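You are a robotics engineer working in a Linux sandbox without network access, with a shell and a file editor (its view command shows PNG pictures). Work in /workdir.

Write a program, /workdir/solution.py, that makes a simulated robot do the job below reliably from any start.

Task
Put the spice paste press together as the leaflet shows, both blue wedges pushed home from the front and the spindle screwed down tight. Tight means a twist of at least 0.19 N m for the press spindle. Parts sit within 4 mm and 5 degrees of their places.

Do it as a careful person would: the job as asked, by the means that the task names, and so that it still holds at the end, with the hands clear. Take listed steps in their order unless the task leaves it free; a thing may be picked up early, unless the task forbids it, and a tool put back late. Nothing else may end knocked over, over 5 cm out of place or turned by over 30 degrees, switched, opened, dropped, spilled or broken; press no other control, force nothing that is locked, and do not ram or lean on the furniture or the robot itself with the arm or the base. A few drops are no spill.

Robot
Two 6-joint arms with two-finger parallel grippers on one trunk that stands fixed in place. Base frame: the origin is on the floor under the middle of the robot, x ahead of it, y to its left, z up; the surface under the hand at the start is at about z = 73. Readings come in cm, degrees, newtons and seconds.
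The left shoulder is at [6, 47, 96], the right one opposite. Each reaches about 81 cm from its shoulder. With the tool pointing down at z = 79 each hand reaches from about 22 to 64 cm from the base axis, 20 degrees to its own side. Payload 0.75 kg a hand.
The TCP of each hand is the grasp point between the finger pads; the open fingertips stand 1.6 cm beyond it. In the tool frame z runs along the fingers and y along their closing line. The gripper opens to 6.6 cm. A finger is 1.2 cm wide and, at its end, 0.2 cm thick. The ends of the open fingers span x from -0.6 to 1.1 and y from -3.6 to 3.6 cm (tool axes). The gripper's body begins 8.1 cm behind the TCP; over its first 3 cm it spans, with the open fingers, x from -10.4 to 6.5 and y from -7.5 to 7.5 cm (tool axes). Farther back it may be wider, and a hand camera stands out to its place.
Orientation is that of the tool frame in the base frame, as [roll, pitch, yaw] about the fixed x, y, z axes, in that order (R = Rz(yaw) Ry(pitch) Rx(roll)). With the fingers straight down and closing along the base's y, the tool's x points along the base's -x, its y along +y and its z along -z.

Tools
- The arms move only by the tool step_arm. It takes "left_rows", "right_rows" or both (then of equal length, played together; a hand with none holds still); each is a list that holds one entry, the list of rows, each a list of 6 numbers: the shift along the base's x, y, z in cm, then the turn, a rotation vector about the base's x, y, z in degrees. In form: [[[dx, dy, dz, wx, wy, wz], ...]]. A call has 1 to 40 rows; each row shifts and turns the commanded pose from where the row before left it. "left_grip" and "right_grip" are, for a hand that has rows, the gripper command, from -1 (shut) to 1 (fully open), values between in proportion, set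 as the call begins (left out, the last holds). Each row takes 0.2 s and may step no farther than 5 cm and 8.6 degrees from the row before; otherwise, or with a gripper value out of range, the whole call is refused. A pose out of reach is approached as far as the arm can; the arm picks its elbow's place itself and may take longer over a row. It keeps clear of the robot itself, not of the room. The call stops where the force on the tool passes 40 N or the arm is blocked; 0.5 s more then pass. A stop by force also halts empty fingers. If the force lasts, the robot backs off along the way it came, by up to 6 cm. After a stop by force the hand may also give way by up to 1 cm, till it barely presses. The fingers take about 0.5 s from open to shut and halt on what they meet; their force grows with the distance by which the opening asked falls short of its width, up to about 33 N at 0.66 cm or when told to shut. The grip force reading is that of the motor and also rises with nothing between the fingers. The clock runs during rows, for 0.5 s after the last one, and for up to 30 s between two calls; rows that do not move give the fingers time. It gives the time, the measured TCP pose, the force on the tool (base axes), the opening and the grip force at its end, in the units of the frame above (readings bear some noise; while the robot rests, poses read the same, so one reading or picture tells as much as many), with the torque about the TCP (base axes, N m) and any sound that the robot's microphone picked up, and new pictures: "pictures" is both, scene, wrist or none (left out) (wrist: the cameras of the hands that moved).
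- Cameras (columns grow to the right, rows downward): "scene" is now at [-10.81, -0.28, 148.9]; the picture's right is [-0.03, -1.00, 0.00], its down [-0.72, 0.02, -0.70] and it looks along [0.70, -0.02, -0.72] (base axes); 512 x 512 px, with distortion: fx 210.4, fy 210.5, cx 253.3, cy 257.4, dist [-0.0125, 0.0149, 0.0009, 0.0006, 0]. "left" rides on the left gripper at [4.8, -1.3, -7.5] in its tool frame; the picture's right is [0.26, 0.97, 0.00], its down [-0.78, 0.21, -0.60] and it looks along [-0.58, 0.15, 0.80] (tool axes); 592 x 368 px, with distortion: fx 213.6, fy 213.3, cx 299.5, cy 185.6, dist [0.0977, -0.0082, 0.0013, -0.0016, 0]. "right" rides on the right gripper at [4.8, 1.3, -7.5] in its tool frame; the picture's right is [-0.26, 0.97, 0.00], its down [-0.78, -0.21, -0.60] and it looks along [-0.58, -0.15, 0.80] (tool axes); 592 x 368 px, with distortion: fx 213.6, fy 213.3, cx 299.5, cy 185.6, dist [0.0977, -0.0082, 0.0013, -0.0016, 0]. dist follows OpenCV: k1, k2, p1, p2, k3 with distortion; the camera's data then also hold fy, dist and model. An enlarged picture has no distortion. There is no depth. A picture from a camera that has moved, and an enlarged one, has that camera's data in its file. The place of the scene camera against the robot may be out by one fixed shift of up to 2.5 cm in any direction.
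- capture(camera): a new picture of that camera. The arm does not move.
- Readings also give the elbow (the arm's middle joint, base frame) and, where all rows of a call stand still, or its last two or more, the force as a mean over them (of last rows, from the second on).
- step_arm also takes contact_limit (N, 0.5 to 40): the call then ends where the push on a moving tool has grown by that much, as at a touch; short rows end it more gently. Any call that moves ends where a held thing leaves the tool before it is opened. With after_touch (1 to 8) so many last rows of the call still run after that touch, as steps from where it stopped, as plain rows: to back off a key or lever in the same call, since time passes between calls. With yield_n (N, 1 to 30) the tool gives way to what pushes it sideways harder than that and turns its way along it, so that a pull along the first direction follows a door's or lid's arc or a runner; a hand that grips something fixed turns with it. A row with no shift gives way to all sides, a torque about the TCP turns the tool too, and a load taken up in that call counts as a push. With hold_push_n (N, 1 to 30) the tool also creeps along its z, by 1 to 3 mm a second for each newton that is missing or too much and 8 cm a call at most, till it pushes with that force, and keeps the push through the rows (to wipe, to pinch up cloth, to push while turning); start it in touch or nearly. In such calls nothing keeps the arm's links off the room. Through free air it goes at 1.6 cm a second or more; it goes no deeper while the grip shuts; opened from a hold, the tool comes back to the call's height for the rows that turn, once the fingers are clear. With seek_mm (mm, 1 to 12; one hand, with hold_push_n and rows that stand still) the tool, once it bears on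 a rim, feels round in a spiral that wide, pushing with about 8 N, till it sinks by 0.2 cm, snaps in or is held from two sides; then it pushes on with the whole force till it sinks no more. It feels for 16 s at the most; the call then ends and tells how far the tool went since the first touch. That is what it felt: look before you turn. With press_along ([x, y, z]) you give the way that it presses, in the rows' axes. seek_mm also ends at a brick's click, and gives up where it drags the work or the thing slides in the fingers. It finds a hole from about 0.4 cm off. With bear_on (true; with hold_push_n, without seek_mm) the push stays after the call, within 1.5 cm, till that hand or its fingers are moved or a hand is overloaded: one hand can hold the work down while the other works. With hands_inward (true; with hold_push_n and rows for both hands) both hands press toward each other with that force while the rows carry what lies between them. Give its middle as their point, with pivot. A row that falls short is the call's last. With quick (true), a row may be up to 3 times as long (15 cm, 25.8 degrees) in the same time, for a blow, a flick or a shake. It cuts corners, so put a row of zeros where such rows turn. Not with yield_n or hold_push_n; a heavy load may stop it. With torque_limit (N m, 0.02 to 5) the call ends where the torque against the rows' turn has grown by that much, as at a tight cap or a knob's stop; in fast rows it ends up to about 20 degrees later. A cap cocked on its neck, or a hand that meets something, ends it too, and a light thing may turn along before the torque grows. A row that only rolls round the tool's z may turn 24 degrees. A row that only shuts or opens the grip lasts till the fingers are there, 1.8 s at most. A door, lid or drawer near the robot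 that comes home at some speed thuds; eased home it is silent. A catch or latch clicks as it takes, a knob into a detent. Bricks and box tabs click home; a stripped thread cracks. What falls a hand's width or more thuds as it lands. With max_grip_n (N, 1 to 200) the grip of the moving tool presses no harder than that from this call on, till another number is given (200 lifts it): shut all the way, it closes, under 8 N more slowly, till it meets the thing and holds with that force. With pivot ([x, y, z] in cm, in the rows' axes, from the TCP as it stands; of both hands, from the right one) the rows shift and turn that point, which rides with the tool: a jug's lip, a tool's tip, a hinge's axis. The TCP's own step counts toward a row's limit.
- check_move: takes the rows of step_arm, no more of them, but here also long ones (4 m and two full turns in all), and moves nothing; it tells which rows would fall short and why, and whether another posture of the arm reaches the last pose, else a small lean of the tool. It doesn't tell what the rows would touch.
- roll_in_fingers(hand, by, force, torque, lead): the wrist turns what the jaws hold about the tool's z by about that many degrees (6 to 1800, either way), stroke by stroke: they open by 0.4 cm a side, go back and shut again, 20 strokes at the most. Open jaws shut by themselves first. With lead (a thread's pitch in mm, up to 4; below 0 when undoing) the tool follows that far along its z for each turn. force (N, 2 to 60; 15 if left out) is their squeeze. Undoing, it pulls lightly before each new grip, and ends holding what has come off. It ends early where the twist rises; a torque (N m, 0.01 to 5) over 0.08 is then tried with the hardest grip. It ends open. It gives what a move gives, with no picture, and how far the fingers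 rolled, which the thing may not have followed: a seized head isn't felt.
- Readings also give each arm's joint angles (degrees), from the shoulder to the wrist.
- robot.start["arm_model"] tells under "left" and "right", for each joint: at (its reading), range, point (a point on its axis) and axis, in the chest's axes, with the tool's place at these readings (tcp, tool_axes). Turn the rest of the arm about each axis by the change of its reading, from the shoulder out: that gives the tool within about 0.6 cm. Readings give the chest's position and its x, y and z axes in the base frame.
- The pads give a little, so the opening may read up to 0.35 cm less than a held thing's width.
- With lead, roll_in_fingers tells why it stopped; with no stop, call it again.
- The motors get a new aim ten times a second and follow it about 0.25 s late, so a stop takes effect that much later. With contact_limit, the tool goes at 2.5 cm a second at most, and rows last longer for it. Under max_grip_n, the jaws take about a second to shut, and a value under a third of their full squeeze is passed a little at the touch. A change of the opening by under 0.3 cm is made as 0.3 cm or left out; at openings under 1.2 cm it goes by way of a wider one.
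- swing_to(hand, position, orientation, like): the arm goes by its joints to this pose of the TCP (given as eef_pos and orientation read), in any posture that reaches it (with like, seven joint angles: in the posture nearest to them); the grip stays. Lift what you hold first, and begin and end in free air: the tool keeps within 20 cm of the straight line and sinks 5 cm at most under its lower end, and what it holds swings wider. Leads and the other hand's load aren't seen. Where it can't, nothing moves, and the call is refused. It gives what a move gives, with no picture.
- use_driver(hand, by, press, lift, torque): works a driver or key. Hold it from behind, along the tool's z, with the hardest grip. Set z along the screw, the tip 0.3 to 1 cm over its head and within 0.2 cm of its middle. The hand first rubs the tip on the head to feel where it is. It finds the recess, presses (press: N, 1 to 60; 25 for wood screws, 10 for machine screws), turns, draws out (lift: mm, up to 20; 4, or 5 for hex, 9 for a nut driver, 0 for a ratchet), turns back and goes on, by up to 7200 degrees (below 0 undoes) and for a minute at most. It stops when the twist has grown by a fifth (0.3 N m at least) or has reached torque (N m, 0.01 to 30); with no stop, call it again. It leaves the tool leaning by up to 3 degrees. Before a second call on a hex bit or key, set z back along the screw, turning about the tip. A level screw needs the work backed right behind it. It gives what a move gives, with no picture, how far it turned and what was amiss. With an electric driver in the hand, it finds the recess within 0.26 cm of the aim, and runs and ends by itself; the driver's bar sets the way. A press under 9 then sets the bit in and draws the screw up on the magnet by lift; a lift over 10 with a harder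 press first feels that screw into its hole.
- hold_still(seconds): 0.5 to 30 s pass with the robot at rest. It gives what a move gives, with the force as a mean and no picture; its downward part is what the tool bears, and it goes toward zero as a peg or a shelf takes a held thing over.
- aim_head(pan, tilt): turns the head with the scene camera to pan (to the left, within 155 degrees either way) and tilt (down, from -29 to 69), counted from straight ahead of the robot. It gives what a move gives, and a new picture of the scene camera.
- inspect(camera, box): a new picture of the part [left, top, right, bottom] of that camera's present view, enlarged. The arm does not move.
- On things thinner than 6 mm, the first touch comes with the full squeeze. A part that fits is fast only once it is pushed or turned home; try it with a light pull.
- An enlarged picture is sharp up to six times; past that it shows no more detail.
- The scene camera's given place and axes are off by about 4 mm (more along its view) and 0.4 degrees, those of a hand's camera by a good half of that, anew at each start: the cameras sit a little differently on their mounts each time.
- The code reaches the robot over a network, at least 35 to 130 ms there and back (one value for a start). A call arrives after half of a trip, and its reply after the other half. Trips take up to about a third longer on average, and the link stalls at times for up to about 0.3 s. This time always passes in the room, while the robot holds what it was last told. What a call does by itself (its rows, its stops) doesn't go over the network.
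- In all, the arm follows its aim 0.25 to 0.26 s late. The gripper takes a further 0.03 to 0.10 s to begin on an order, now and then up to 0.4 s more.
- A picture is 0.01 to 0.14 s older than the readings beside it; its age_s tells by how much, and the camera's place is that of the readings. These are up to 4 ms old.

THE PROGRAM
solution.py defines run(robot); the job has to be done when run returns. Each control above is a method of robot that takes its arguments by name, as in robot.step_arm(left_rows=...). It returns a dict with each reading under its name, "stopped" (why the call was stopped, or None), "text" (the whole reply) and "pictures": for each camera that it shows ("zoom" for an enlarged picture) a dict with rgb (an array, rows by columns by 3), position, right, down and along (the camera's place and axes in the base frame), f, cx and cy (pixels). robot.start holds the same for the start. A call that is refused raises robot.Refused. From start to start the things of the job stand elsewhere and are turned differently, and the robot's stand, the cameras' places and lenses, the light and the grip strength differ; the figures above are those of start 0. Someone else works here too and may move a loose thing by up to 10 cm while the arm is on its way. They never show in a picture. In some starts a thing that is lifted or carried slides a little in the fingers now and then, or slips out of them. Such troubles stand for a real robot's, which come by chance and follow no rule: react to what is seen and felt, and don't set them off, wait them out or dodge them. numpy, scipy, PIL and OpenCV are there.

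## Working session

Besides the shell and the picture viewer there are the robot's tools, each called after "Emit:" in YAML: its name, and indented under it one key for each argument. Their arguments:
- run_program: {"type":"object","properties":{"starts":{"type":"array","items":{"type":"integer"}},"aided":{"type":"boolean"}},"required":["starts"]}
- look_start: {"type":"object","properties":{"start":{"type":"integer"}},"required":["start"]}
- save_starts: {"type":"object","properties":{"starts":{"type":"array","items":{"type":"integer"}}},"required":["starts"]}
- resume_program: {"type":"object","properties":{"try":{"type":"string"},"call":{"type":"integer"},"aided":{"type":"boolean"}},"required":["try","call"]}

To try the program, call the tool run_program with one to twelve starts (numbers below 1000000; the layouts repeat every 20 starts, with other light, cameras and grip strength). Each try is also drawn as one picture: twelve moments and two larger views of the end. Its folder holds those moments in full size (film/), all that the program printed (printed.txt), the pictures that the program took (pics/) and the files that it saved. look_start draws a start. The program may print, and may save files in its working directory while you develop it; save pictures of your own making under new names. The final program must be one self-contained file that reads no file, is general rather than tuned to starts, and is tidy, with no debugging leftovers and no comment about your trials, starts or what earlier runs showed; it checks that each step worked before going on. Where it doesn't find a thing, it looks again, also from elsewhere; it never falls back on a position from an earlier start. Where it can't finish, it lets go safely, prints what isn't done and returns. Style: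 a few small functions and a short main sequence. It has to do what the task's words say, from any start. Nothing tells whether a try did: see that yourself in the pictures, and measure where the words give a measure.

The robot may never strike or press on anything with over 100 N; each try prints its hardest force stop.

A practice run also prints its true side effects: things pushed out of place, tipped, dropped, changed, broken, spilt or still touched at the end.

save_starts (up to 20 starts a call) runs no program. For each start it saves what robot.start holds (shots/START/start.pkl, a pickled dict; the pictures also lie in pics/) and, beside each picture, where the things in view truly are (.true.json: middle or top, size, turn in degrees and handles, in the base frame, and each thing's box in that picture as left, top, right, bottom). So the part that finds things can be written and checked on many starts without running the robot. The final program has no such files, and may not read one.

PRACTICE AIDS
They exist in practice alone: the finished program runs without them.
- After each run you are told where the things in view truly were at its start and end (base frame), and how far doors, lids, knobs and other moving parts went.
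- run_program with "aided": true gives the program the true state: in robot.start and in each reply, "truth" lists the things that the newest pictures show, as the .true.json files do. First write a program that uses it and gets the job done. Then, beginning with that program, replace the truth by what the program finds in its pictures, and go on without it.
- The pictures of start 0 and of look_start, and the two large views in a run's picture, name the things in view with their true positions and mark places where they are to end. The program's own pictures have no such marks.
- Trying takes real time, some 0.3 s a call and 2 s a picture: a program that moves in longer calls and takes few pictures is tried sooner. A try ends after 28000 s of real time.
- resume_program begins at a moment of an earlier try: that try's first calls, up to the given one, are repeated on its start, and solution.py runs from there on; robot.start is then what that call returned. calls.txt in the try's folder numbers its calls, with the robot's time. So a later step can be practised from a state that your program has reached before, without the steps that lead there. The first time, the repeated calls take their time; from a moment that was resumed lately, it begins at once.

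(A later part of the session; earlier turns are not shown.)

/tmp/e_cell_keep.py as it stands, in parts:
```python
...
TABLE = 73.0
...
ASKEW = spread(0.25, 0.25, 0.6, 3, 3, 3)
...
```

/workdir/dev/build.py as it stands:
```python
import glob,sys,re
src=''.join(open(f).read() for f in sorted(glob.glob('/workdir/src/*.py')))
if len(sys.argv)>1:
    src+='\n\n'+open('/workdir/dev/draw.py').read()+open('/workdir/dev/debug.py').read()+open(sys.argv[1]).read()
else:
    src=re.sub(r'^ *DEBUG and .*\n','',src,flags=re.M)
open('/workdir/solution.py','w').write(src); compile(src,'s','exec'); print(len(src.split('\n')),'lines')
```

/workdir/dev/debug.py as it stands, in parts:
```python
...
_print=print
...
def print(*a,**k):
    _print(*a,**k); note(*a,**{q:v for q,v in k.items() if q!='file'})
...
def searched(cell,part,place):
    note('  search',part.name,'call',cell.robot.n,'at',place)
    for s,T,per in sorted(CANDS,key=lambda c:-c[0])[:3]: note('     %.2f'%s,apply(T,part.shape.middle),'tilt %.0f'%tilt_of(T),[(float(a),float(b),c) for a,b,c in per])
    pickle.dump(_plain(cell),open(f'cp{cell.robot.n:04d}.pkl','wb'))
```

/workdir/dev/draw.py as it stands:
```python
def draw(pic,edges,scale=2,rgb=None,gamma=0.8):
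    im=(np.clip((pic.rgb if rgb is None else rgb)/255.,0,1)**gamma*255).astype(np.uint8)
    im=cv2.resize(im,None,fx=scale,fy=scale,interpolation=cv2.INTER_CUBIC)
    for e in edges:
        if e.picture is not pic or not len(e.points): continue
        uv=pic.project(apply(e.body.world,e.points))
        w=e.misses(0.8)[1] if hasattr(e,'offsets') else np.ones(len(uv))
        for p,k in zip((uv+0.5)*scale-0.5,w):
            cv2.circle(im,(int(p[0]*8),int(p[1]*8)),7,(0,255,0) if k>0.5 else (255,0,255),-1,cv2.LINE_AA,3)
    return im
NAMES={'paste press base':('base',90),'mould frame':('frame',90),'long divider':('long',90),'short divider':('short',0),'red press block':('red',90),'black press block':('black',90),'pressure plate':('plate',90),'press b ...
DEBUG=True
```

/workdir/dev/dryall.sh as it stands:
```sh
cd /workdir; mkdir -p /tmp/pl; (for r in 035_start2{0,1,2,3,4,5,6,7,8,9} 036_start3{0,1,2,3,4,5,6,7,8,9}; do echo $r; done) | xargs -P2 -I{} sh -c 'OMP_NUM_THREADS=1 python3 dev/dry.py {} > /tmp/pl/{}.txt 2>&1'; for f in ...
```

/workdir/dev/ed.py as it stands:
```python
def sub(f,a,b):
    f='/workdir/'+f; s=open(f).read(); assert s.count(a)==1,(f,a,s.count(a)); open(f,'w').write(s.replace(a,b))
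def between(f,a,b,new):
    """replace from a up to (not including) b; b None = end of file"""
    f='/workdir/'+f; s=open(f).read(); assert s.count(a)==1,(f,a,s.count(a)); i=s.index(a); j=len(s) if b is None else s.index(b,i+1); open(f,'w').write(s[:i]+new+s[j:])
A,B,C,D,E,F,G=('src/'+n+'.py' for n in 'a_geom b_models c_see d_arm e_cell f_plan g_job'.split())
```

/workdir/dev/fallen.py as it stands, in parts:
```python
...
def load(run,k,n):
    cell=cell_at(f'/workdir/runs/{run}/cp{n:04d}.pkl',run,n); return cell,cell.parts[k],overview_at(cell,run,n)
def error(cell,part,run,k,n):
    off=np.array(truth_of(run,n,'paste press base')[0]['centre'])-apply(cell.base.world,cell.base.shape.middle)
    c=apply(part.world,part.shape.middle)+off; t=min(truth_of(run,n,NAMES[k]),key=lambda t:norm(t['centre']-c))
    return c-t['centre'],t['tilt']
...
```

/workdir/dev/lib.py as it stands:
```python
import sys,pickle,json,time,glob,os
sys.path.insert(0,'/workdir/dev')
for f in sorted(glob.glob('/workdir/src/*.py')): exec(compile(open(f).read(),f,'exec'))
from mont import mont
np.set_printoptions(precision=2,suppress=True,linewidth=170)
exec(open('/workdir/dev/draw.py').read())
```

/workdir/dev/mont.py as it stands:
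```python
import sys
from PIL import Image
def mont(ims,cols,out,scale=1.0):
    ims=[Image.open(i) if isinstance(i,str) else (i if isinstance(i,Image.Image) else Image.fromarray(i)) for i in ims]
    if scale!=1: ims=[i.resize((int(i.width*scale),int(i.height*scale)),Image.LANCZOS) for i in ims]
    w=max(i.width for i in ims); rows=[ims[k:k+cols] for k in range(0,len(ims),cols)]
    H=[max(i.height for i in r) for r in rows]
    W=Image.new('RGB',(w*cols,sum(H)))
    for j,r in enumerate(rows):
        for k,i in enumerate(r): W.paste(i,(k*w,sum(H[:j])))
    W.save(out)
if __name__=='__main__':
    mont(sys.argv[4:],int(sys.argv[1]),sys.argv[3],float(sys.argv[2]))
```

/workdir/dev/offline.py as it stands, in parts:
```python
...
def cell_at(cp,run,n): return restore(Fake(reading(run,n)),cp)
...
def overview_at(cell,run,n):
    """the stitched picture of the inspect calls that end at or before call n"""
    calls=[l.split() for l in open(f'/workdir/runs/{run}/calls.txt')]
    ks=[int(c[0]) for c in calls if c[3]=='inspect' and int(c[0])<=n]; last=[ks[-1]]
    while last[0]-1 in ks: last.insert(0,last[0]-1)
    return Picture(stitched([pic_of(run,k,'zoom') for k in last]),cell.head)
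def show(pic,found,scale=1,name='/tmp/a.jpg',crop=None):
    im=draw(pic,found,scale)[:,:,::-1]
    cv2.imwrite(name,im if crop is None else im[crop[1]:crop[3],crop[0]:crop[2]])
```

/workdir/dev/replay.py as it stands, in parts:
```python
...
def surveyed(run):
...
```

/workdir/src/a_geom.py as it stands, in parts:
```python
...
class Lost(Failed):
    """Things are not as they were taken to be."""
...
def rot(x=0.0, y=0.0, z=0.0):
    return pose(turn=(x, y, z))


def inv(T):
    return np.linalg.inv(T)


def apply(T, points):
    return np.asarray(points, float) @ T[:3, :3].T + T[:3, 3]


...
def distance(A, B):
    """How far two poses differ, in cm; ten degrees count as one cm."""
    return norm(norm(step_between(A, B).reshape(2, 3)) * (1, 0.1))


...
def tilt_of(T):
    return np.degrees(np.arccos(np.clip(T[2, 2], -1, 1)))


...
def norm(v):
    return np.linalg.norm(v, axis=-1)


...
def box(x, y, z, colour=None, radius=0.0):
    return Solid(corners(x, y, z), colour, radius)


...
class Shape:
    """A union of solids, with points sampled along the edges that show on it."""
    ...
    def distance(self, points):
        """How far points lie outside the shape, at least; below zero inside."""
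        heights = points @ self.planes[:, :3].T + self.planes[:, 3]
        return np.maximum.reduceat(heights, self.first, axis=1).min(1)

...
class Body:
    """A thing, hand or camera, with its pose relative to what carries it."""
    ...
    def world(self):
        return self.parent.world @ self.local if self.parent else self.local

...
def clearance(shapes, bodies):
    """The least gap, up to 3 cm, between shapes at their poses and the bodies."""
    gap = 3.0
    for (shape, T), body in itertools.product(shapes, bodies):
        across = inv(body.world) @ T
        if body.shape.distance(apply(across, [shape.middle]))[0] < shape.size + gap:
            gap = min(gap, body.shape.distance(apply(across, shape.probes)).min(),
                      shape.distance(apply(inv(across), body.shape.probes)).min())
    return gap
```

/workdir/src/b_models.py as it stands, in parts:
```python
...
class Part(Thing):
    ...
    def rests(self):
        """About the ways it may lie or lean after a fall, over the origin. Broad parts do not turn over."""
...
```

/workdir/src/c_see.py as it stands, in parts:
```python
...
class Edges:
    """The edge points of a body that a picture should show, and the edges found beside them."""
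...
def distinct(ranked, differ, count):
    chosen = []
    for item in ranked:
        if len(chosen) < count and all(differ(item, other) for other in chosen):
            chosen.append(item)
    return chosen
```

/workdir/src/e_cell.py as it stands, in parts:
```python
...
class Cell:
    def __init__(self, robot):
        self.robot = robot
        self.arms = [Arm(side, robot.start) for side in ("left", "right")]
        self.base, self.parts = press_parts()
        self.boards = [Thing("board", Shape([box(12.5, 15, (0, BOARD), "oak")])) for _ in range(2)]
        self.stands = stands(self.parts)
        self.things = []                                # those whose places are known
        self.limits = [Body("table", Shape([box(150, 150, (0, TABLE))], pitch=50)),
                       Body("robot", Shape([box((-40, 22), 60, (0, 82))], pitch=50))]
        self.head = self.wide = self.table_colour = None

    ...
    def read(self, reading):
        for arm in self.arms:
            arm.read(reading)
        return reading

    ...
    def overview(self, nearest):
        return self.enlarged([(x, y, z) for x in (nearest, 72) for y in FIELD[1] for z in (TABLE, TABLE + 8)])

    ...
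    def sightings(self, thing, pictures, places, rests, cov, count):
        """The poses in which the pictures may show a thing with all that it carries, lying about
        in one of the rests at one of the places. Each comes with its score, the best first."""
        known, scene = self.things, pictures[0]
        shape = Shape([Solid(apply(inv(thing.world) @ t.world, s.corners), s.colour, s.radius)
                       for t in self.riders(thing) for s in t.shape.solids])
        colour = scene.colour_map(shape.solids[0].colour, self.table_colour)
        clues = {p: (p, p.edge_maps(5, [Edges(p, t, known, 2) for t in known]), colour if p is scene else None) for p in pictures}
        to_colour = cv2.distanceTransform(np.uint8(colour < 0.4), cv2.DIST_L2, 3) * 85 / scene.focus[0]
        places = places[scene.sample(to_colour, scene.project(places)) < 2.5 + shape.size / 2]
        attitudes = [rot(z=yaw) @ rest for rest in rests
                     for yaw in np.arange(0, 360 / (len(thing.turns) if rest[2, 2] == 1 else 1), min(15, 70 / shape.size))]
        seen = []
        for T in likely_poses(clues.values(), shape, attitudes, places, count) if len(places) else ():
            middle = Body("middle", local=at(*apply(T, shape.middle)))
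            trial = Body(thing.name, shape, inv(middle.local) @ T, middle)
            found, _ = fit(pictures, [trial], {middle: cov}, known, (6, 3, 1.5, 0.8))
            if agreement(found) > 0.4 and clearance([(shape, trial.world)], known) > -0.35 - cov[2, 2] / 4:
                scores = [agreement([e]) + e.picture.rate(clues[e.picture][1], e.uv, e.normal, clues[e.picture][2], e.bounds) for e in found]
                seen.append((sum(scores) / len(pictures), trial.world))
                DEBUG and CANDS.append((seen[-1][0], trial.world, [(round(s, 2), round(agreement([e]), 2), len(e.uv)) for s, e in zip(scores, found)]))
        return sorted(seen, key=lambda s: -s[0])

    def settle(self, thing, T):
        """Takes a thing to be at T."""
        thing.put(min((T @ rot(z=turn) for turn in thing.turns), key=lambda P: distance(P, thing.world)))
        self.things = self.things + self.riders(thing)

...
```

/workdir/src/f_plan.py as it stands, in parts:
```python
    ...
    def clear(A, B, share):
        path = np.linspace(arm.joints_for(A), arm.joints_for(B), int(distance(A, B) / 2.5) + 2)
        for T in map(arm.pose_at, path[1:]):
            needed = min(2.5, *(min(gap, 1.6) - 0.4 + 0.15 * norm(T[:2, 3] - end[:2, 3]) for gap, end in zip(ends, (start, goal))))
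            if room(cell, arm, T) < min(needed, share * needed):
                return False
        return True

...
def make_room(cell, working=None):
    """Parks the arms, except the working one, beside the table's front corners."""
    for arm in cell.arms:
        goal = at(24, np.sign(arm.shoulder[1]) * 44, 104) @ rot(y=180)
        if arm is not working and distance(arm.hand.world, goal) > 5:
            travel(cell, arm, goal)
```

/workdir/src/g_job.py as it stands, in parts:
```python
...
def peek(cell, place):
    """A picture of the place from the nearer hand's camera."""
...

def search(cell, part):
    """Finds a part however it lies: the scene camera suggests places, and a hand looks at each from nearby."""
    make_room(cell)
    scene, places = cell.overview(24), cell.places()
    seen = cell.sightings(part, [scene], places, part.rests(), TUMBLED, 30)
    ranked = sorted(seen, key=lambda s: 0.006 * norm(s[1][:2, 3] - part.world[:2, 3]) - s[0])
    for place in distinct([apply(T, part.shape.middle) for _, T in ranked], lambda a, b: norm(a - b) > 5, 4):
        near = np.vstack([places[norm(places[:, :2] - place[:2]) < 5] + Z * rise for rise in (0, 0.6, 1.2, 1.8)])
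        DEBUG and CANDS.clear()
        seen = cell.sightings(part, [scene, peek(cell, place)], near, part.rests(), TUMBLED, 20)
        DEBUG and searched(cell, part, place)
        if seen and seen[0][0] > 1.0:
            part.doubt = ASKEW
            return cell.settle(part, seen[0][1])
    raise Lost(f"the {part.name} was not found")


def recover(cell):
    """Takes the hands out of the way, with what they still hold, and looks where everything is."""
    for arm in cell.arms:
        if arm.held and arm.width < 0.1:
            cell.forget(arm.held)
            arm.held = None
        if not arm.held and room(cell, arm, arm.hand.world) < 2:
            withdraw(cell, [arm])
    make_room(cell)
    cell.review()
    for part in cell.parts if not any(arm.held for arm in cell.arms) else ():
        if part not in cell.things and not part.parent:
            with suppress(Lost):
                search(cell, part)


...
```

```bash
cd /workdir; python3 dev/build.py dev/t4.py; cat dev/replay.py dev/fallen.py dev/offline.py; (bash dev/dryall.sh > /tmp/dryall.txt 2>&1 &)
```

```text
1826 lines
# offline survey from a run's pictures
exec(open('/workdir/dev/offline.py').read())
class Canned:
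    Refused=Exception
    def __init__(s,run):
        s.dir=f'/workdir/runs/{run}/pics/'
        fs=sorted(glob.glob(s.dir+'*.png'),key=lambda f:int(os.path.basename(f).split('_')[0]))
        s.zooms=[f for f in fs if 'zoom' in f]; s.scenes=[f for f in fs if 'scene' in f]; s.fs=fs
        s.start=pickle.load(open('/workdir/shots/0/start.pkl','rb')); s.n=0
    def aim_head(s,**k): return {**s.start,'pictures':{'scene':loadpic(s.scenes[1] if os.path.basename(s.scenes[0]).startswith('000') else s.scenes[0])}}
    def inspect(s,**k): return {'pictures':{'zoom':loadpic(s.zooms.pop(0))}}
def surveyed(run):
    cell=Cell(Canned(run))
    for a in cell.arms: a.read({a.side+'_eef_pos':[24,44*np.sign(a.shoulder[1]),104],a.side+'_orientation':[180,0,180],a.side+'_width':6.6,a.side+'_wrist_torque':[0,0,0]})
    cell.read=lambda r:r
    keep=cell.overview
    def ov(n): cell.pic=keep(n); return cell.pic
    cell.overview=ov
    try: cell.survey()
    except Lost as e: print(e)
    print()
    return cell
# offline: search for dropped parts in the 037 pictures
exec(open('/workdir/dev/offline.py').read())
import re
NAMES={0:'mould frame',1:'long divider',2:'short divider',3:'red press block',5:'black press block',7:'pressure plate',8:'press beam',9:'locking wedge',11:'press spindle'}
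def cases(starts):
    for s in starts:
        run=f'037_start{s}'
        for k,n in re.findall(r'== dropped (\d+): call (\d+)',open(f'/workdir/runs/{run}/log.txt').read()):
            yield run,int(k),int(n)
def truth_of(run,n,name):
    calls=pickle.load(open(f'/workdir/runs/{run}/calls.pkl','rb'))[0]; out={}
    for k,nm,a,r in calls:
        if n-4<k<=n and r.get('truth'):
            for t in (r['truth']['things'] if isinstance(r['truth'],dict) else r['truth']): out[t['name'],tuple(t['centre'])]=t
    return [t for t in out.values() if t['name']==name]
def load(run,k,n):
    cell=cell_at(f'/workdir/runs/{run}/cp{n:04d}.pkl',run,n); return cell,cell.parts[k],overview_at(cell,run,n)
def error(cell,part,run,k,n):
    off=np.array(truth_of(run,n,'paste press base')[0]['centre'])-apply(cell.base.world,cell.base.shape.middle)
    c=apply(part.world,part.shape.middle)+off; t=min(truth_of(run,n,NAMES[k]),key=lambda t:norm(t['centre']-c))
    return c-t['centre'],t['tilt']
if __name__=='__main__':
    for run,k,n in cases(range(10)):
        cell=cell_at(f'/workdir/runs/{run}/cp{n:04d}.pkl',run,n); part=cell.parts[k]
        e,t=error(cell,part,run,k,n)
        _print(run[-1],part.name[:7],n,'tilt',t,np.round(e,1) if part in cell.things else 'LOST',end='; ')
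exec(open('/workdir/dev/lib.py').read())
exec(open("/workdir/dev/debug.py").read().replace("open(\x27log.txt\x27,\x27a\x27)","open(\x27/dev/null\x27,\x27a\x27)")); note=print=_print
def loadpic(path):
    d=json.load(open(path[:-4]+'.json')); d['rgb']=cv2.imread(path)[:,:,::-1]; return d
class Fake:
    Refused=Exception
    def __init__(s,start): s.start=start
def reading(run,n):
    for k,name,a,r in pickle.load(open(f'/workdir/runs/{run}/calls.pkl','rb'))[0][::-1]:
        if k<=n and 'left_eef_pos' in r: return r
def cell_at(cp,run,n): return restore(Fake(reading(run,n)),cp)
def pic_of(run,n,kind):
    """the picture that call n took"""
    calls=[l.split() for l in open(f'/workdir/runs/{run}/calls.txt')]
    names={'left':'capture','right':'capture','zoom':'inspect'}
    later=sum(1 for c in calls if c[3]==names[kind] and int(c[0])>n)
    fs=sorted([f for f in glob.glob(f'/workdir/runs/{run}/pics/*.png') if (('zoom' in f)==(kind=='zoom')) and 'scene' not in f],key=lambda f:int(os.path.basename(f).split('_')[0]))
    return loadpic(fs[-1-later])
def overview_at(cell,run,n):
    """the stitched picture of the inspect calls that end at or before call n"""
    calls=[l.split() for l in open(f'/workdir/runs/{run}/calls.txt')]
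    ks=[int(c[0]) for c in calls if c[3]=='inspect' and int(c[0])<=n]; last=[ks[-1]]
    while last[0]-1 in ks: last.insert(0,last[0]-1)
    return Picture(stitched([pic_of(run,k,'zoom') for k in last]),cell.head)
def show(pic,found,scale=1,name='/tmp/a.jpg',crop=None):
    im=draw(pic,found,scale)[:,:,::-1]
    cv2.imwrite(name,im if crop is None else im[crop[1]:crop[3],crop[0]:crop[2]])
```

Emit:
run_program:
  starts: [10,11,12,13,14,15,16,17]
  aided: true

```text
start 10: the program ran to its end; ended at 371 s after 185 calls; force stops 0; side effects: none; picture: runs/038_start10/film.png
truly, at the start (base frame, cm): paste press base middle [52.0, 7.0, 80.7], turned -90.0 degrees; mould frame middle [64.2, 42.5, 75.5], turned -90.0 degrees; long divider middle [54.5, 42.5, 75.5], turned -90.0 degrees; short divider middle [48.8, 42.5, 75.5], turned -90.0 degrees; red press block middle [48.8, -12.5, 76.1], turned -2.0 degrees; red press block middle [48.3, -27.3, 76.1], turned -2.0 degrees; black press block middle [48.6, -19.9, 76.1], turned -2.0 degrees; black press block middle [48.0, -34.7, 76.1], turned -2.0 degrees; pressure plate middle [65.6, -24.2, 74.9], turned -92.0 degrees; press beam middle [57.1, -23.9, 74.9], turned -92.0 degrees; locking wedge middle [51.9, 30.0, 74.7], turned -90.0 degrees; locking wedge middle [51.9, 24.8, 74.7], turned -90.0 degrees; press spindle middle [64.5, 27.0, 77.9], turned -90.0 degrees
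truly, at the end (base frame, cm): paste press base middle [52.0, 7.0, 80.7], turned -90.0 degrees; mould frame middle [64.2, 42.5, 75.5], turned -90.0 degrees; long divider middle [54.1, 42.1, 76.7], turned -90.0 degrees; short divider middle [48.9, 42.4, 75.5], turned -90.0 degrees; red press block middle [48.8, -12.5, 76.1], turned -2.0 degrees; red press block middle [48.3, -27.3, 76.1], turned -2.0 degrees; black press block middle [48.6, -19.9, 76.1], turned -2.0 degrees; black press block middle [47.7, -34.9, 76.1], turned -3.0 degrees; pressure plate middle [65.6, -24.2, 74.9], turned -92.0 degrees; press beam middle [57.1, -23.9, 74.9], turned -92.0 degrees; locking wedge middle [51.9, 30.5, 74.7], turned -115.0 degrees; locking wedge middle [50.0, 28.7, 74.7], turned -99.0 degrees; press spindle middle [52.9, 21.4, 74.9], turned -113.0 degrees
truly, parts that move: second towel arm turns from 0 (shut) to 122 (open) degrees: 77 at the start, 77 to 77 on the way, 77 at the end
gone: wedge
gone: wedge

start 11: the program ran to its end; ended at 317 s after 148 calls; force stops 0; side effects: none; picture: runs/038_start11/film.png
truly, at the start (base frame, cm): paste press base middle [57.0, 2.0, 80.7], turned -90.0 degrees; mould frame middle [69.2, 37.5, 75.5], turned -90.0 degrees; long divider middle [59.5, 37.5, 75.5], turned -90.0 degrees; short divider middle [53.8, 37.5, 75.5], turned -90.0 degrees; red press block middle [55.2, -17.7, 76.1], turned -7.0 degrees; red press block middle [53.4, -32.4, 76.1], turned -7.0 degrees; black press block middle [54.3, -25.1, 76.1], turned -7.0 degrees; black press block middle [52.5, -39.7, 76.1], turned -7.0 degrees; pressure plate middle [70.9, -30.7, 74.9], turned -97.0 degrees; press beam middle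 [62.5, -29.7, 74.9], turned -97.0 degrees; locking wedge middle [56.9, 25.0, 74.7], turned -90.0 degrees; locking wedge middle [56.9, 19.8, 74.7], turned -90.0 degrees; press spindle middle [69.5, 22.0, 77.9], turned -90.0 degrees; parts board middle [63.0, 31.5, 75.4], turned -90.0 degrees
truly, at the end (base frame, cm): paste press base middle [57.0, 2.0, 80.7], turned -90.0 degrees; mould frame middle [69.3, 37.5, 75.5], turned -90.0 degrees; long divider middle [54.7, 29.0, 75.5], turned -119.0 degrees; short divider middle [54.0, 37.5, 75.5], turned -90.0 degrees; red press block middle [49.9, -12.1, 75.8], turned 3.0 degrees; red press block middle [53.4, -32.4, 76.1], turned -7.0 degrees; black press block middle [54.3, -25.1, 76.1], turned -7.0 degrees; black press block middle [52.5, -39.7, 76.1], turned -7.0 degrees; pressure plate middle [70.9, -30.7, 74.9], turned -97.0 degrees; press beam middle [62.5, -29.7, 74.9], turned -97.0 degrees; locking wedge middle [57.0, 25.0, 74.7], turned -90.0 degrees; locking wedge middle [57.0, 19.8, 74.7], turned -90.0 degrees; press spindle middle [69.7, 21.9, 77.9], turned -90.0 degrees
truly, parts that move: second towel arm turns from 0 (shut) to 122 (open) degrees: 77 at the start, 77 to 77 on the way, 77 at the end

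start 12: the program ran to its end; ended at 441 s after 212 calls; force stops 0; side effects: none; picture: runs/038_start12/film.png
truly, at the start (base frame, cm): paste press base middle [52.0, 2.0, 80.7], turned -90.0 degrees; mould frame middle [64.2, 37.5, 75.5], turned -90.0 degrees; long divider middle [54.5, 37.5, 75.5], turned -90.0 degrees; short divider middle [48.8, 37.5, 75.5], turned -90.0 degrees; red press block middle [49.3, -16.4, 76.1], turned 0.0 degrees; red press block middle [49.3, -31.2, 76.1], turned 0.0 degrees; black press block middle [49.3, -23.8, 76.1], turned 0.0 degrees; black press block middle [49.3, -38.6, 76.1], turned 0.0 degrees; pressure plate middle [66.5, -27.5, 74.9], turned -90.0 degrees; press beam middle [58.0, -27.5, 74.9], turned -90.0 degrees; locking wedge middle [51.9, 25.0, 74.7], turned -90.0 degrees; locking wedge middle [51.9, 19.8, 74.7], turned -90.0 degrees; press spindle middle [64.5, 22.0, 77.9], turned -90.0 degrees; parts board middle [58.0, 31.5, 75.4], turned -90.0 degrees; parts board middle [58.0, -27.5, 73.4], turned -90.0 degrees
truly, at the end (base frame, cm): paste press base middle [52.0, 2.0, 80.7], turned -90.0 degrees; mould frame middle [64.2, 37.4, 75.5], turned -90.0 degrees; long divider middle [54.5, 36.9, 75.5], turned -90.0 degrees; short divider middle [46.6, 31.1, 75.5], turned -93.0 degrees; red press block middle [49.7, -16.1, 76.1], turned 2.0 degrees; red press block middle [49.3, -31.2, 76.1], turned 0.0 degrees; black press block middle [49.3, -23.8, 76.1], turned 0.0 degrees; black press block middle [49.3, -38.6, 76.1], turned 0.0 degrees; pressure plate middle [66.5, -27.5, 74.9], turned -90.0 degrees; press beam middle [57.8, -27.6, 74.9], turned -90.0 degrees; locking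 wedge middle [51.9, 24.9, 74.7], turned -90.0 degrees; locking wedge middle [51.9, 19.7, 74.7], turned -90.0 degrees; press spindle middle [57.7, 17.0, 74.9], turned -54.0 degrees
truly, parts that move: second towel arm turns from 0 (shut) to 122 (open) degrees: 77 at the start, 77 to 77 on the way, 77 at the end; lowest towel arm turns from 0 (shut) to 122 (open) degrees: 42 at the start, 42 to 42 on the way, 42 at the end

start 13: the program ran to its end; ended at 367 s after 190 calls; force stops 0; side effects: none; picture: runs/038_start13/film.png
truly, at the start (base frame, cm): paste press base middle [52.0, -3.0, 80.7], turned -90.0 degrees; mould frame middle [64.2, 32.5, 75.5], turned -90.0 degrees; long divider middle [54.5, 32.5, 75.5], turned -90.0 degrees; short divider middle [48.8, 32.5, 75.5], turned -90.0 degrees; red press block middle [49.4, -24.4, 76.1], turned -2.0 degrees; red press block middle [49.0, -39.2, 76.1], turned -2.0 degrees; black press block middle [49.2, -31.8, 76.1], turned -2.0 degrees; black press block middle [48.8, -46.6, 76.1], turned -2.0 degrees; pressure plate middle [66.3, -35.9, 74.9], turned -92.0 degrees; press beam middle [57.8, -35.7, 74.9], turned -92.0 degrees; locking wedge middle [51.9, 20.0, 74.7], turned -90.0 degrees; locking wedge middle [51.9, 14.8, 74.7], turned -90.0 degrees; press spindle middle [64.5, 17.0, 77.9], turned -90.0 degrees; parts board middle [57.8, -35.7, 73.4], turned -92.0 degrees; parts board middle [58.0, 26.5, 75.4], turned -90.0 degrees
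truly, at the end (base frame, cm): paste press base middle [52.0, -3.0, 80.7], turned -90.0 degrees; mould frame middle [62.4, 33.5, 77.1], turned -69.0 degrees; long divider middle [48.9, 23.7, 75.5], turned -103.0 degrees; short divider middle [45.9, 32.8, 74.0], turned -89.0 degrees; red press block middle [49.4, -24.4, 76.1], turned -2.0 degrees; red press block middle [48.8, -39.3, 76.1], turned -2.0 degrees; black press block middle [49.2, -31.8, 76.1], turned -2.0 degrees; black press block middle [48.8, -46.5, 76.1], turned -2.0 degrees; pressure plate middle [66.3, -35.9, 74.9], turned -92.0 degrees; press beam middle [57.8, -35.7, 74.9], turned -92.0 degrees; locking wedge middle [57.6, 19.7, 74.7], turned -41.0 degrees; locking wedge middle [51.9, 14.8, 74.7], turned -90.0 degrees; press spindle middle [60.9, 24.2, 76.9], turned 173.0 degrees
truly, parts that move: second towel arm turns from 0 (shut) to 122 (open) degrees: 77 at the start, 77 to 77 on the way, 77 at the end
gone: wedge

start 14: the program ran to its end; ended at 378 s after 187 calls; force stops 0; side effects: none; picture: runs/038_start14/film.png
truly, at the start (base frame, cm): paste press base middle [57.0, 2.0, 80.7], turned -90.0 degrees; mould frame middle [69.2, 37.5, 75.5], turned -90.0 degrees; long divider middle [59.5, 37.5, 75.5], turned -90.0 degrees; short divider middle [53.8, 37.5, 75.5], turned -90.0 degrees; red press block middle [54.4, -20.3, 76.1], turned -1.0 degrees; red press block middle [54.1, -35.0, 76.1], turned -1.0 degrees; black press block middle [54.3, -27.7, 76.1], turned -1.0 degrees; black press block middle [54.0, -42.4, 76.1], turned -1.0 degrees; pressure plate middle [71.4, -31.7, 74.9], turned -91.0 degrees; press beam middle [62.9, -31.5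, 74.9], turned -91.0 degrees; locking wedge middle [56.9, 25.0, 74.7], turned -90.0 degrees; locking wedge middle [56.9, 19.8, 74.7], turned -90.0 degrees; press spindle middle [69.5, 22.0, 77.9], turned -90.0 degrees; parts board middle [63.0, 31.5, 75.4], turned -90.0 degrees
truly, at the end (base frame, cm): paste press base middle [57.0, 2.0, 80.7], turned -90.0 degrees; mould frame middle [69.2, 37.5, 75.5], turned -90.0 degrees; long divider middle [48.2, 27.0, 73.2], turned -93.0 degrees; short divider middle [53.3, 38.1, 76.7], turned -89.0 degrees; red press block middle [49.7, -14.2, 75.7], turned 6.0 degrees; red press block middle [54.1, -35.0, 76.1], turned -1.0 degrees; black press block middle [54.3, -27.6, 76.1], turned -1.0 degrees; black press block middle [54.0, -42.4, 76.1], turned -1.0 degrees; pressure plate middle [71.4, -31.7, 74.9], turned -91.0 degrees; press beam middle [62.9, -31.5, 74.9], turned -91.0 degrees; locking wedge middle [57.1, 25.5, 74.7], turned -90.0 degrees; locking wedge middle [56.9, 19.8, 74.7], turned -90.0 degrees; press spindle middle [74.7, 14.9, 76.6], turned -174.0 degrees
truly, parts that move: second towel arm turns from 0 (shut) to 122 (open) degrees: 77 at the start, 77 to 77 on the way, 77 at the end

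start 15: the program ran to its end; ended at 410 s after 190 calls; force stops 0; side effects: none; picture: runs/038_start15/film.png
truly, at the start (base frame, cm): paste press base middle [52.0, 2.0, 80.7], turned -90.0 degrees; mould frame middle [64.2, 37.5, 75.5], turned -90.0 degrees; long divider middle [54.5, 37.5, 75.5], turned -90.0 degrees; short divider middle [48.8, 37.5, 75.5], turned -90.0 degrees; red press block middle [49.3, -16.4, 76.1], turned 0.0 degrees; red press block middle [49.3, -31.2, 76.1], turned 0.0 degrees; black press block middle [49.3, -23.8, 76.1], turned 0.0 degrees; black press block middle [49.3, -38.6, 76.1], turned 0.0 degrees; pressure plate middle [66.5, -27.5, 74.9], turned -90.0 degrees; press beam middle [58.0, -27.5, 74.9], turned -90.0 degrees; locking wedge middle [51.9, 25.0, 74.7], turned -90.0 degrees; locking wedge middle [51.9, 19.8, 74.7], turned -90.0 degrees; press spindle middle [64.5, 22.0, 77.9], turned -90.0 degrees; parts board middle [58.0, 31.5, 75.4], turned -90.0 degrees
truly, at the end (base frame, cm): paste press base middle [52.0, 2.0, 80.7], turned -90.0 degrees; mould frame middle [64.2, 37.5, 75.5], turned -90.0 degrees; long divider middle [50.7, 29.9, 74.6], turned -104.0 degrees; short divider middle [44.0, 26.5, 74.7], turned -94.0 degrees; red press block middle [49.3, -16.4, 76.1], turned 0.0 degrees; red press block middle [49.3, -31.2, 76.1], turned 0.0 degrees; black press block middle [49.3, -23.8, 76.1], turned 0.0 degrees; black press block middle [48.9, -38.2, 76.1], turned -2.0 degrees; pressure plate middle [66.5, -27.5, 74.9], turned -90.0 degrees; press beam middle [57.7, -27.6, 74.9], turned -89.0 degrees; locking wedge middle [54.4, 24.2, 74.7], turned -92.0 degrees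; locking wedge middle [51.9, 19.8, 74.7], turned -90.0 degrees; press spindle middle [64.5, 21.9, 77.9], turned -90.0 degrees
truly, parts that move: second towel arm turns from 0 (shut) to 122 (open) degrees: 77 at the start, 77 to 77 on the way, 77 at the end

start 16: the program ran to its end; ended at 408 s after 191 calls; force stops 0; side effects: none; picture: runs/038_start16/film.png
truly, at the start (base frame, cm): paste press base middle [52.0, 2.0, 80.7], turned -90.0 degrees; mould frame middle [64.2, 37.5, 75.5], turned -90.0 degrees; long divider middle [54.5, 37.5, 75.5], turned -90.0 degrees; short divider middle [48.8, 37.5, 75.5], turned -90.0 degrees; red press block middle [49.3, -16.4, 76.1], turned 0.0 degrees; red press block middle [49.3, -31.2, 76.1], turned 0.0 degrees; black press block middle [49.3, -23.8, 76.1], turned 0.0 degrees; black press block middle [49.3, -38.6, 76.1], turned 0.0 degrees; pressure plate middle [66.5, -27.5, 74.9], turned -90.0 degrees; press beam middle [58.0, -27.5, 74.9], turned -90.0 degrees; locking wedge middle [51.9, 25.0, 74.7], turned -90.0 degrees; locking wedge middle [51.9, 19.8, 74.7], turned -90.0 degrees; press spindle middle [64.5, 22.0, 77.9], turned -90.0 degrees; parts board middle [58.0, 31.5, 75.4], turned -90.0 degrees; parts board middle [58.0, -27.5, 73.4], turned -90.0 degrees
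truly, at the end (base frame, cm): paste press base middle [52.0, 2.0, 80.7], turned -90.0 degrees; mould frame middle [64.2, 37.5, 75.5], turned -90.0 degrees; long divider middle [47.9, 26.0, 75.5], turned -104.0 degrees; short divider middle [48.7, 37.6, 75.5], turned -90.0 degrees; red press block middle [28.5, 0.5, 75.3], turned -132.0 degrees; red press block middle [49.3, -31.2, 76.1], turned 0.0 degrees; black press block middle [49.1, -23.9, 76.1], turned 0.0 degrees; black press block middle [49.3, -38.6, 76.1], turned 0.0 degrees; pressure plate middle [66.6, -27.5, 74.9], turned -90.0 degrees; press beam middle [58.6, -22.5, 75.1], turned -67.0 degrees; locking wedge middle [51.9, 25.0, 74.7], turned -90.0 degrees; locking wedge middle [51.9, 19.8, 74.7], turned -90.0 degrees; press spindle middle [64.5, 22.0, 77.9], turned -91.0 degrees
truly, parts that move: second towel arm turns from 0 (shut) to 122 (open) degrees: 77 at the start, 77 to 77 on the way, 77 at the end; lowest towel arm turns from 0 (shut) to 122 (open) degrees: 42 at the start, 42 to 42 on the way, 42 at the end

start 17: the program ran to its end; ended at 364 s after 188 calls; force stops 0; side effects: none; picture: runs/038_start17/film.png
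truly, at the start (base frame, cm): paste press base middle [57.0, 2.0, 80.7], turned -90.0 degrees; mould frame middle [69.2, 37.5, 75.5], turned -90.0 degrees; long divider middle [59.5, 37.5, 75.5], turned -90.0 degrees; short divider middle [53.8, 37.5, 75.5], turned -90.0 degrees; red press block middle [55.0, -19.9, 76.1], turned -8.0 degrees; red press block middle [53.0, -34.5, 76.1], turned -8.0 degrees; black press block middle [54.0, -27.2, 76.1], turned -8.0 degrees; black press block middle [52.0, -41.9, 76.1], turned -8.0 degrees; pressure plate middle [70.5, -33.2, 74.9], turned -98.0 degrees; press beam middle [62.1, -32.0, 74.9], turned -98.0 degrees; locking wedge middle [56.9, 25.0, 74.7], turned -90.0 degrees; locking wedge middle [56.9, 19.8, 74.7], turned -90.0 degrees; press spindle middle [69.5, 22.0, 77.9], turned -90.0 degrees
truly, at the end (base frame, cm): paste press base middle [57.0, 2.0, 80.7], turned -90.0 degrees; mould frame middle [69.0, 37.5, 75.5], turned -90.0 degrees; long divider middle [53.5, 28.8, 74.6], turned -119.0 degrees; short divider middle [53.1, 37.6, 76.7], turned -89.0 degrees; red press block middle [49.0, -14.6, 75.7], turned -9.0 degrees; red press block middle [53.0, -34.5, 76.1], turned -8.0 degrees; black press block middle [54.0, -27.2, 76.1], turned -8.0 degrees; black press block middle [52.0, -41.9, 76.1], turned -8.0 degrees; pressure plate middle [70.5, -33.2, 74.9], turned -98.0 degrees; press beam middle [62.1, -32.1, 74.9], turned -98.0 degrees; locking wedge middle [56.7, 25.4, 74.7], turned -86.0 degrees; locking wedge middle [56.8, 19.8, 74.7], turned -90.0 degrees; press spindle middle [64.4, 22.4, 75.3], turned -72.0 degrees
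truly, parts that move: second towel arm turns from 0 (shut) to 122 (open) degrees: 77 at the start, 77 to 77 on the way, 77 at the end
```

```bash
cd /workdir; cat /tmp/dryall.txt; cat > dev/f38.py <<'EOF'
exec(open('/workdir/dev/fallen.py').read().split("if __name__")[0])
def cases(prefix,starts):
    for s in starts:
        run=f'{prefix}_start{s}'
        txt=open(f'/workdir/runs/{run}/log.txt').read()
        for m in re.finditer(r'\ndropped (.*?)== dropped (\d+): call (\d+)',txt,re.S):
            yield run,int(m[2]),int(m[3]),m[1]
if __name__=='__main__':
  for run,k,n,txt in cases('038',range(10,18)):
    cell=cell_at(f'/workdir/runs/{run}/cp{n:04d}.pkl',run,n); part=cell.parts[k]
    try: e,t=error(cell,part,run,k,n)
    except Exception as x: e,t=np.zeros(3),repr(x)
    sc=re.findall(r'search .* at .*\n +(\d\.\d\d)?',txt)
    _print(run[-2:],part.name[:7],n,'tilt',t,'est %.0f'%tilt_of(part.world),np.round(e,1) if part in cell.things else 'LOST',sc)
EOF
python3 dev/f38.py
```

```text
035_start20.txt ok
035_start21.txt ok
035_start22.txt ok
035_start23.txt ok
035_start24.txt ok
035_start25.txt ok
035_start26.txt ok
035_start27.txt slow home 26 ok
035_start28.txt ok
035_start29.txt ok
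036_start30.txt ok
036_start31.txt ok
036_start32.txt ok
036_start33.txt ok
036_start34.txt ok
036_start35.txt ok
036_start36.txt ok
036_start37.txt ok
036_start38.txt ok
036_start39.txt ok
10 long di 47 tilt 0 est 131 [ 18.1 -18.9  -1.7] ['1.15']
10 black b 81 tilt 0 est 1 [ 0.4 -0.1  0. ] ['1.20']
10 spindle 150 tilt 60 est 50 [ 0.5  1.3 -1.2] ['1.30']
10 short d 185 tilt 0 est 136 [ 24.9 -19.8  -0.7] ['1.12']
11 red blo 45 tilt 13 est 12 [ 0.5 -0.  -0.8] ['1.34']
11 long di 79 tilt 0 est 0 [ 0.2  0.1 -0.1] ['1.32']
11 short d 113 tilt 6 est 5 [ 0.3  0.2 -0.1] ['1.30']
11 spindle 148 tilt 0 est 2 [ 0.1 -0.  -0. ] ['1.35']
12 short d 46 tilt 0 est 28 [ 32.4 -22.   -1.3] ['1.03']
12 beam 91 tilt 0 est 1 [ 0.4 -0.2 -0.7] ['1.18']
12 spindle 132 tilt 60 est 9 LOST ['0.81', '0.75']
12 long di 172 tilt 0 est 180 [ 0.3  0.2 -0.2] ['1.34']
12 red blo 212 tilt 0 est 179 [ 0.3 -0.1 -3. ] ['1.30']
13 red blo 44 tilt 0 est 1 [ 0.7 -0.4 -0.7] ['1.27']
13 spindle 81 tilt 180 est 59 [ 0.8  1.2 -2.8] ['1.14']
13 short d 117 tilt 90 est 89 [-0.3  0.1  0. ] ['1.31']
13 mould f 154 tilt 11 est 11 [-0.2  0.3  0. ] ['1.23']
13 long di 190 tilt 0 est 140 [ 22.3 -11.3   0. ] ['1.28']
14 red blo 44 tilt 13 est 14 [-0.1 -0.   0. ] ['1.34']
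14 spindle 81 tilt 165 est 2 LOST []
14 long di 116 tilt 90 est 91 [ 0.2  0.1 -0.4] ['1.32']
14 wedge 151 tilt 0 est 1 [ 0.4  0.2 -0.5] ['1.35']
14 short d 187 tilt 0 est 45 [ 3.7  1.7 -2.4] ['1.22']
15 short d 47 tilt 0 est 141 [ 26.1 -10.4   1.1] ['1.30']
15 beam 84 tilt 0 est 0 [ 0.1 -0.1 -0.1] ['1.17']
15 spindle 121 tilt 0 est 1 [ 0.5  0.2 -0.6] ['1.29']
15 long di 156 tilt 79 est 77 [ 0.7  0.4 -0.9] ['1.33']
15 black b 190 tilt 0 est 1 [ 0.2 -0.1  0. ] ['1.16']
16 long di 46 tilt 9 est 140 [22.8 -4.6 -0. ] ['1.24']
16 red blo 83 tilt 0 est 1 [-0.1 -0.1 -0. ] ['1.30']
16 short d 120 tilt 0 est 141 [ 21.2 -21.2   0.8] ['1.07']
16 spindle 155 tilt 0 est 2 [-0.1  0.1 -0.1] ['1.33']
16 beam 191 tilt 176 est 176 [-0.1  0.   0.1] ['1.14']
17 red blo 46 tilt 8 est 171 [ 0.7 -0.2 -2.8] ['1.46']
17 long di 81 tilt 0 est 140 [21.9 -7.5 -0.4] ['1.24']
17 wedge 115 tilt 0 est 2 [-0.1  0.1  0. ] ['1.32']
17 short d 151 tilt 0 est 2 [-0.   0.1  0. ] ['1.30']
17 spindle 188 tilt 70 est 63 [-0.1  0.4 -0.2] ['1.42']
```

```bash
cd /workdir; grep -A22 "dropped long" runs/038_start10/log.txt | grep -v look@ | head -40; grep -A22 "dropped long" runs/038_start13/log.txt | grep -v look@ | head -20; cat > /tmp/v.py <<'EOF'
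exec(open('/workdir/dev/offline.py').read())
run='038_start13'; n=190
cell=cell_at(f'/workdir/runs/{run}/cp{n:04d}.pkl',run,n)
p=overview_at(cell,run,n)
found=[Edges(p,t,cell.things) for t in cell.things]
print(p.extent)
show(p,found,1000/p.extent[0])
EOF
python3 /tmp/v.py
```

```text
dropped long divider from 2.6
  search long divider call 38 at [70.8  21.68 74.76]
     1.15 [71.01 23.74 75.  ] tilt 131 [(1.38, 0.75, 77), (0.93, 0.55, 91)]
     1.14 [70.53 24.1  75.61] tilt 132 [(1.26, 0.68, 87), (1.02, 0.55, 88)]
     1.13 [70.74 23.62 75.29] tilt 130 [(1.26, 0.74, 80), (1.0, 0.53, 89)]
== dropped 1: call 47 t=388s
   truth base [52.0, 7.0] 0;
grip black block right at [ 0.   -0.35  4.6 ] x [0. 1. 0.] z [ 0.  0. -1.] q [17. 32. 99. -0. 48. 19.] [17. 27. 98. -0. 55. 19.] cost 0.00
closed 1.1 1.2
dropped black block from 4.8
  search black block call 72 at [ 47.14 -34.67  73.51]
     1.20 [ 46.96 -34.52  76.11] tilt 1 [(1.28, 0.73, 180), (1.13, 0.64, 121)]
     1.20 [ 46.96 -34.52  76.11] tilt 1 [(1.28, 0.73, 181), (1.12, 0.63, 126)]
     1.20 [ 46.96 -34.52  76.12] tilt 1 [(1.28, 0.72, 179), (1.12, 0.63, 125)]
== dropped 5: call 81 t=563s
   truth base [52.0, 7.0] 0;
grip wedge left at [-1.79  0.    2.48] x [-0.61  0.   -0.79] z [ 0.79  0.   -0.61] q [ -39.   40.  116.  121.   35. -154.] [ -39.   32.  118.  114.   32. -144.] cost 2.02
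dropped long divider from 8.6
  search long divider call 181 at [73.47 12.12 74.36]
     1.28 [71.66 13.29 75.52] tilt 140 [(1.52, 0.74, 140), (1.04, 0.5, 56)]
     1.26 [70.65 11.93 76.41] tilt 142 [(1.5, 0.71, 141), (1.03, 0.58, 59)]
     1.26 [72.89 12.22 74.45] tilt 141 [(1.58, 0.74, 133), (0.94, 0.4, 55)]
gone: wedge
== dropped 1: call 190 t=1057s
   truth base [52.0, -3.0] 0;
real time 1057 {'step_arm': 356, 'capture': 18, 'aim_head': 1, 'inspect': 52}
[1923  817]
```

View /tmp/a.jpg

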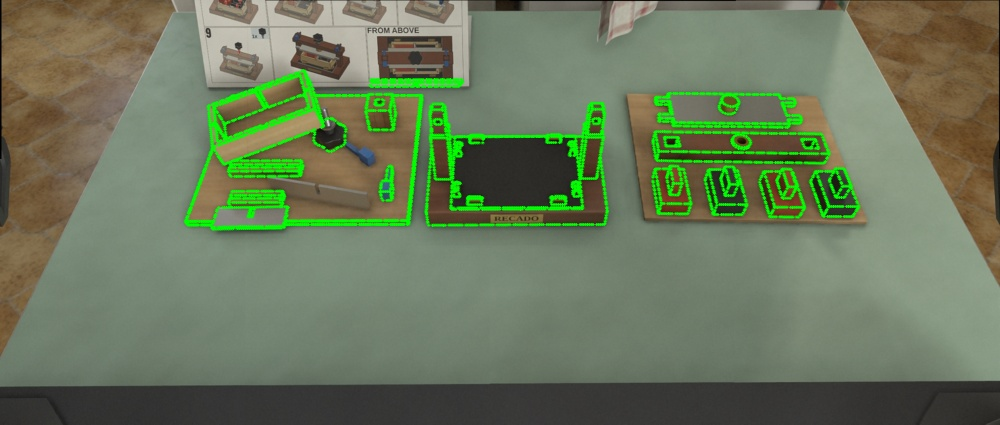

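```bash
cd /workdir
python3 - <<'EOF'
exec(open('/workdir/dev/ed.py').read())
sub(A,'''    return gap


# ---------------------------------------------------------------- the press''','''    return gap


def at_rest(shape, T, bodies):
    """Whether the shape could lie like that: sunk in none of the bodies, its middle over where it touches them."""
    probes = apply(T, shape.probes)
    gaps = np.min([body.shape.distance(apply(inv(body.world), probes)) for body in bodies], 0)
    around = np.array([apply(rot(z=angle), X) for angle in range(0, 360, 30)])
    reach = (probes[gaps < 0.7] - apply(T, shape.middle)) @ around.T
    return gaps.min() > -0.7 and reach.max(0, initial=-1).min() > -0.5


# ---------------------------------------------------------------- the press''')
sub(E,'''        attitudes = [rot(z=yaw) @ rest''','''        for twin in (t for t in known if t.name == thing.name):
            places = places[norm(places[:, :2] - twin.world[:2, 3]) > shape.size / 2]
        attitudes = [rot(z=yaw) @ rest''')
between(G,'def search(cell, part):','def recover(cell)','''def search(cell, part):
    """Finds a part however it lies: the scene camera suggests places, and a hand looks at each from nearby."""
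    def poses(pictures, places, count):
        seen = cell.sightings(part, pictures, places, part.rests(), TUMBLED, count)
        return [(score, T) for score, T in seen if at_rest(part.shape, T, [cell.table, *cell.things])]

    make_room(cell)
    scene, places = cell.overview(24), cell.places()
    ranked = sorted(poses([scene], places, 40), key=lambda s: 0.006 * norm(s[1][:2, 3] - part.world[:2, 3]) - s[0])
    for place in distinct([apply(T, part.shape.middle) for _, T in ranked], lambda a, b: norm(a - b) > 5, 4):
        near = np.vstack([places[norm(places[:, :2] - place[:2]) < 5] + Z * rise for rise in (0, 0.6, 1.2, 1.8)])
        DEBUG and CANDS.clear()
        seen = poses([scene, peek(cell, place)], near, 20)
        DEBUG and searched(cell, part, place)
        if seen and seen[0][0] > 1.08:
            part.doubt = ASKEW
            return cell.settle(part, seen[0][1])
    raise Lost(f"the {part.name} was not found")


''')
sub(E,'''        self.limits = [Body("table", Shape([box(150, 150, (0, TABLE))], pitch=50)),
                       Body("robot", Shape([box((-40, 22), 60, (0, 82))], pitch=50))]''','''        self.table = Body("table", Shape([box(150, 150, (0, TABLE))], pitch=50))
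        self.limits = [self.table, Body("robot", Shape([box((-40, 22), 60, (0, 82))], pitch=50))]''')
EOF
cat dev/lib.py; cat > /tmp/sv.py <<'EOF'
exec(open('/workdir/dev/replay.py').read())
import re
note=print=lambda *a,**k:None
for run in sys.argv[1:]:
    cell=surveyed(run)
    calls=pickle.load(open(f'/workdir/runs/{run}/calls.pkl','rb'))[0]; tr={}
    for k,nm,a,r in calls[:16]:
        if r.get('truth'):
            for t in (r['truth']['things'] if isinstance(r['truth'],dict) else r['truth']): tr[t['name'],tuple(t['centre'])]=t
    P=np.array([t['centre'] for t in tr.values()])
    b=[t for t in tr.values() if 'base' in t['name']][0]
    off=np.array(b['centre'])-apply(cell.base.world,cell.base.shape.middle)
    errs=[min(norm(P-apply(p.world,p.shape.middle)-off)) for p in cell.parts]
    _print(run,len(cell.things),'max err %.2f'%max(errs),[np.round(b.world[:2,3]+off[:2],1).tolist() for b in cell.boards])
EOF
(python3 /tmp/sv.py 035_start2{0,1,2,3,4,5,6,7,8,9} > /tmp/sv1.txt 2>&1 &) ; OMP_NUM_THREADS=1 python3 /tmp/sv.py 036_start3{0,1,2,3,4,5,6,7,8,9}; cat /tmp/sv1.txt
```

```text
import sys,pickle,json,time,glob,os
sys.path.insert(0,'/workdir/dev')
for f in sorted(glob.glob('/workdir/src/*.py')): exec(compile(open(f).read(),f,'exec'))
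from mont import mont
np.set_printoptions(precision=2,suppress=True,linewidth=170)
exec(open('/workdir/dev/draw.py').read())
036_start30 18 max err 1.17 [[56.9, -24.1], [56.9, -24.1]]
036_start31 18 max err 0.26 [[62.5, -29.8], [62.8, 31.5]]
036_start32 18 max err 0.22 [[57.8, 31.1], [58.0, -27.5]]
036_start33 18 max err 0.33 [[57.7, 26.6], [58.0, -35.6]]
036_start34 18 max err 0.25 [[62.8, 31.5], [63.0, -31.5]]
036_start35 18 max err 0.28 [[58.0, -27.5], [57.7, 31.6]]
036_start36 18 max err 1.14 [[57.9, -27.6], [57.9, -27.6]]
036_start37 18 max err 0.41 [[62.6, 31.6], [62.2, -32.0]]
036_start38 18 max err 0.27 [[58.0, 31.5], [57.7, -27.6]]
036_start39 18 max err 0.13 [[57.9, 31.5], [57.9, -27.5]]Traceback (most recent call last):
  File "<stdin>", line 2, in <module>
  File "<string>", line 2, in sub
AssertionError: ('/workdir/src/a_geom.py', '    return gap\n\n\n# ---------------------------------------------------------------- the press', 0)
```

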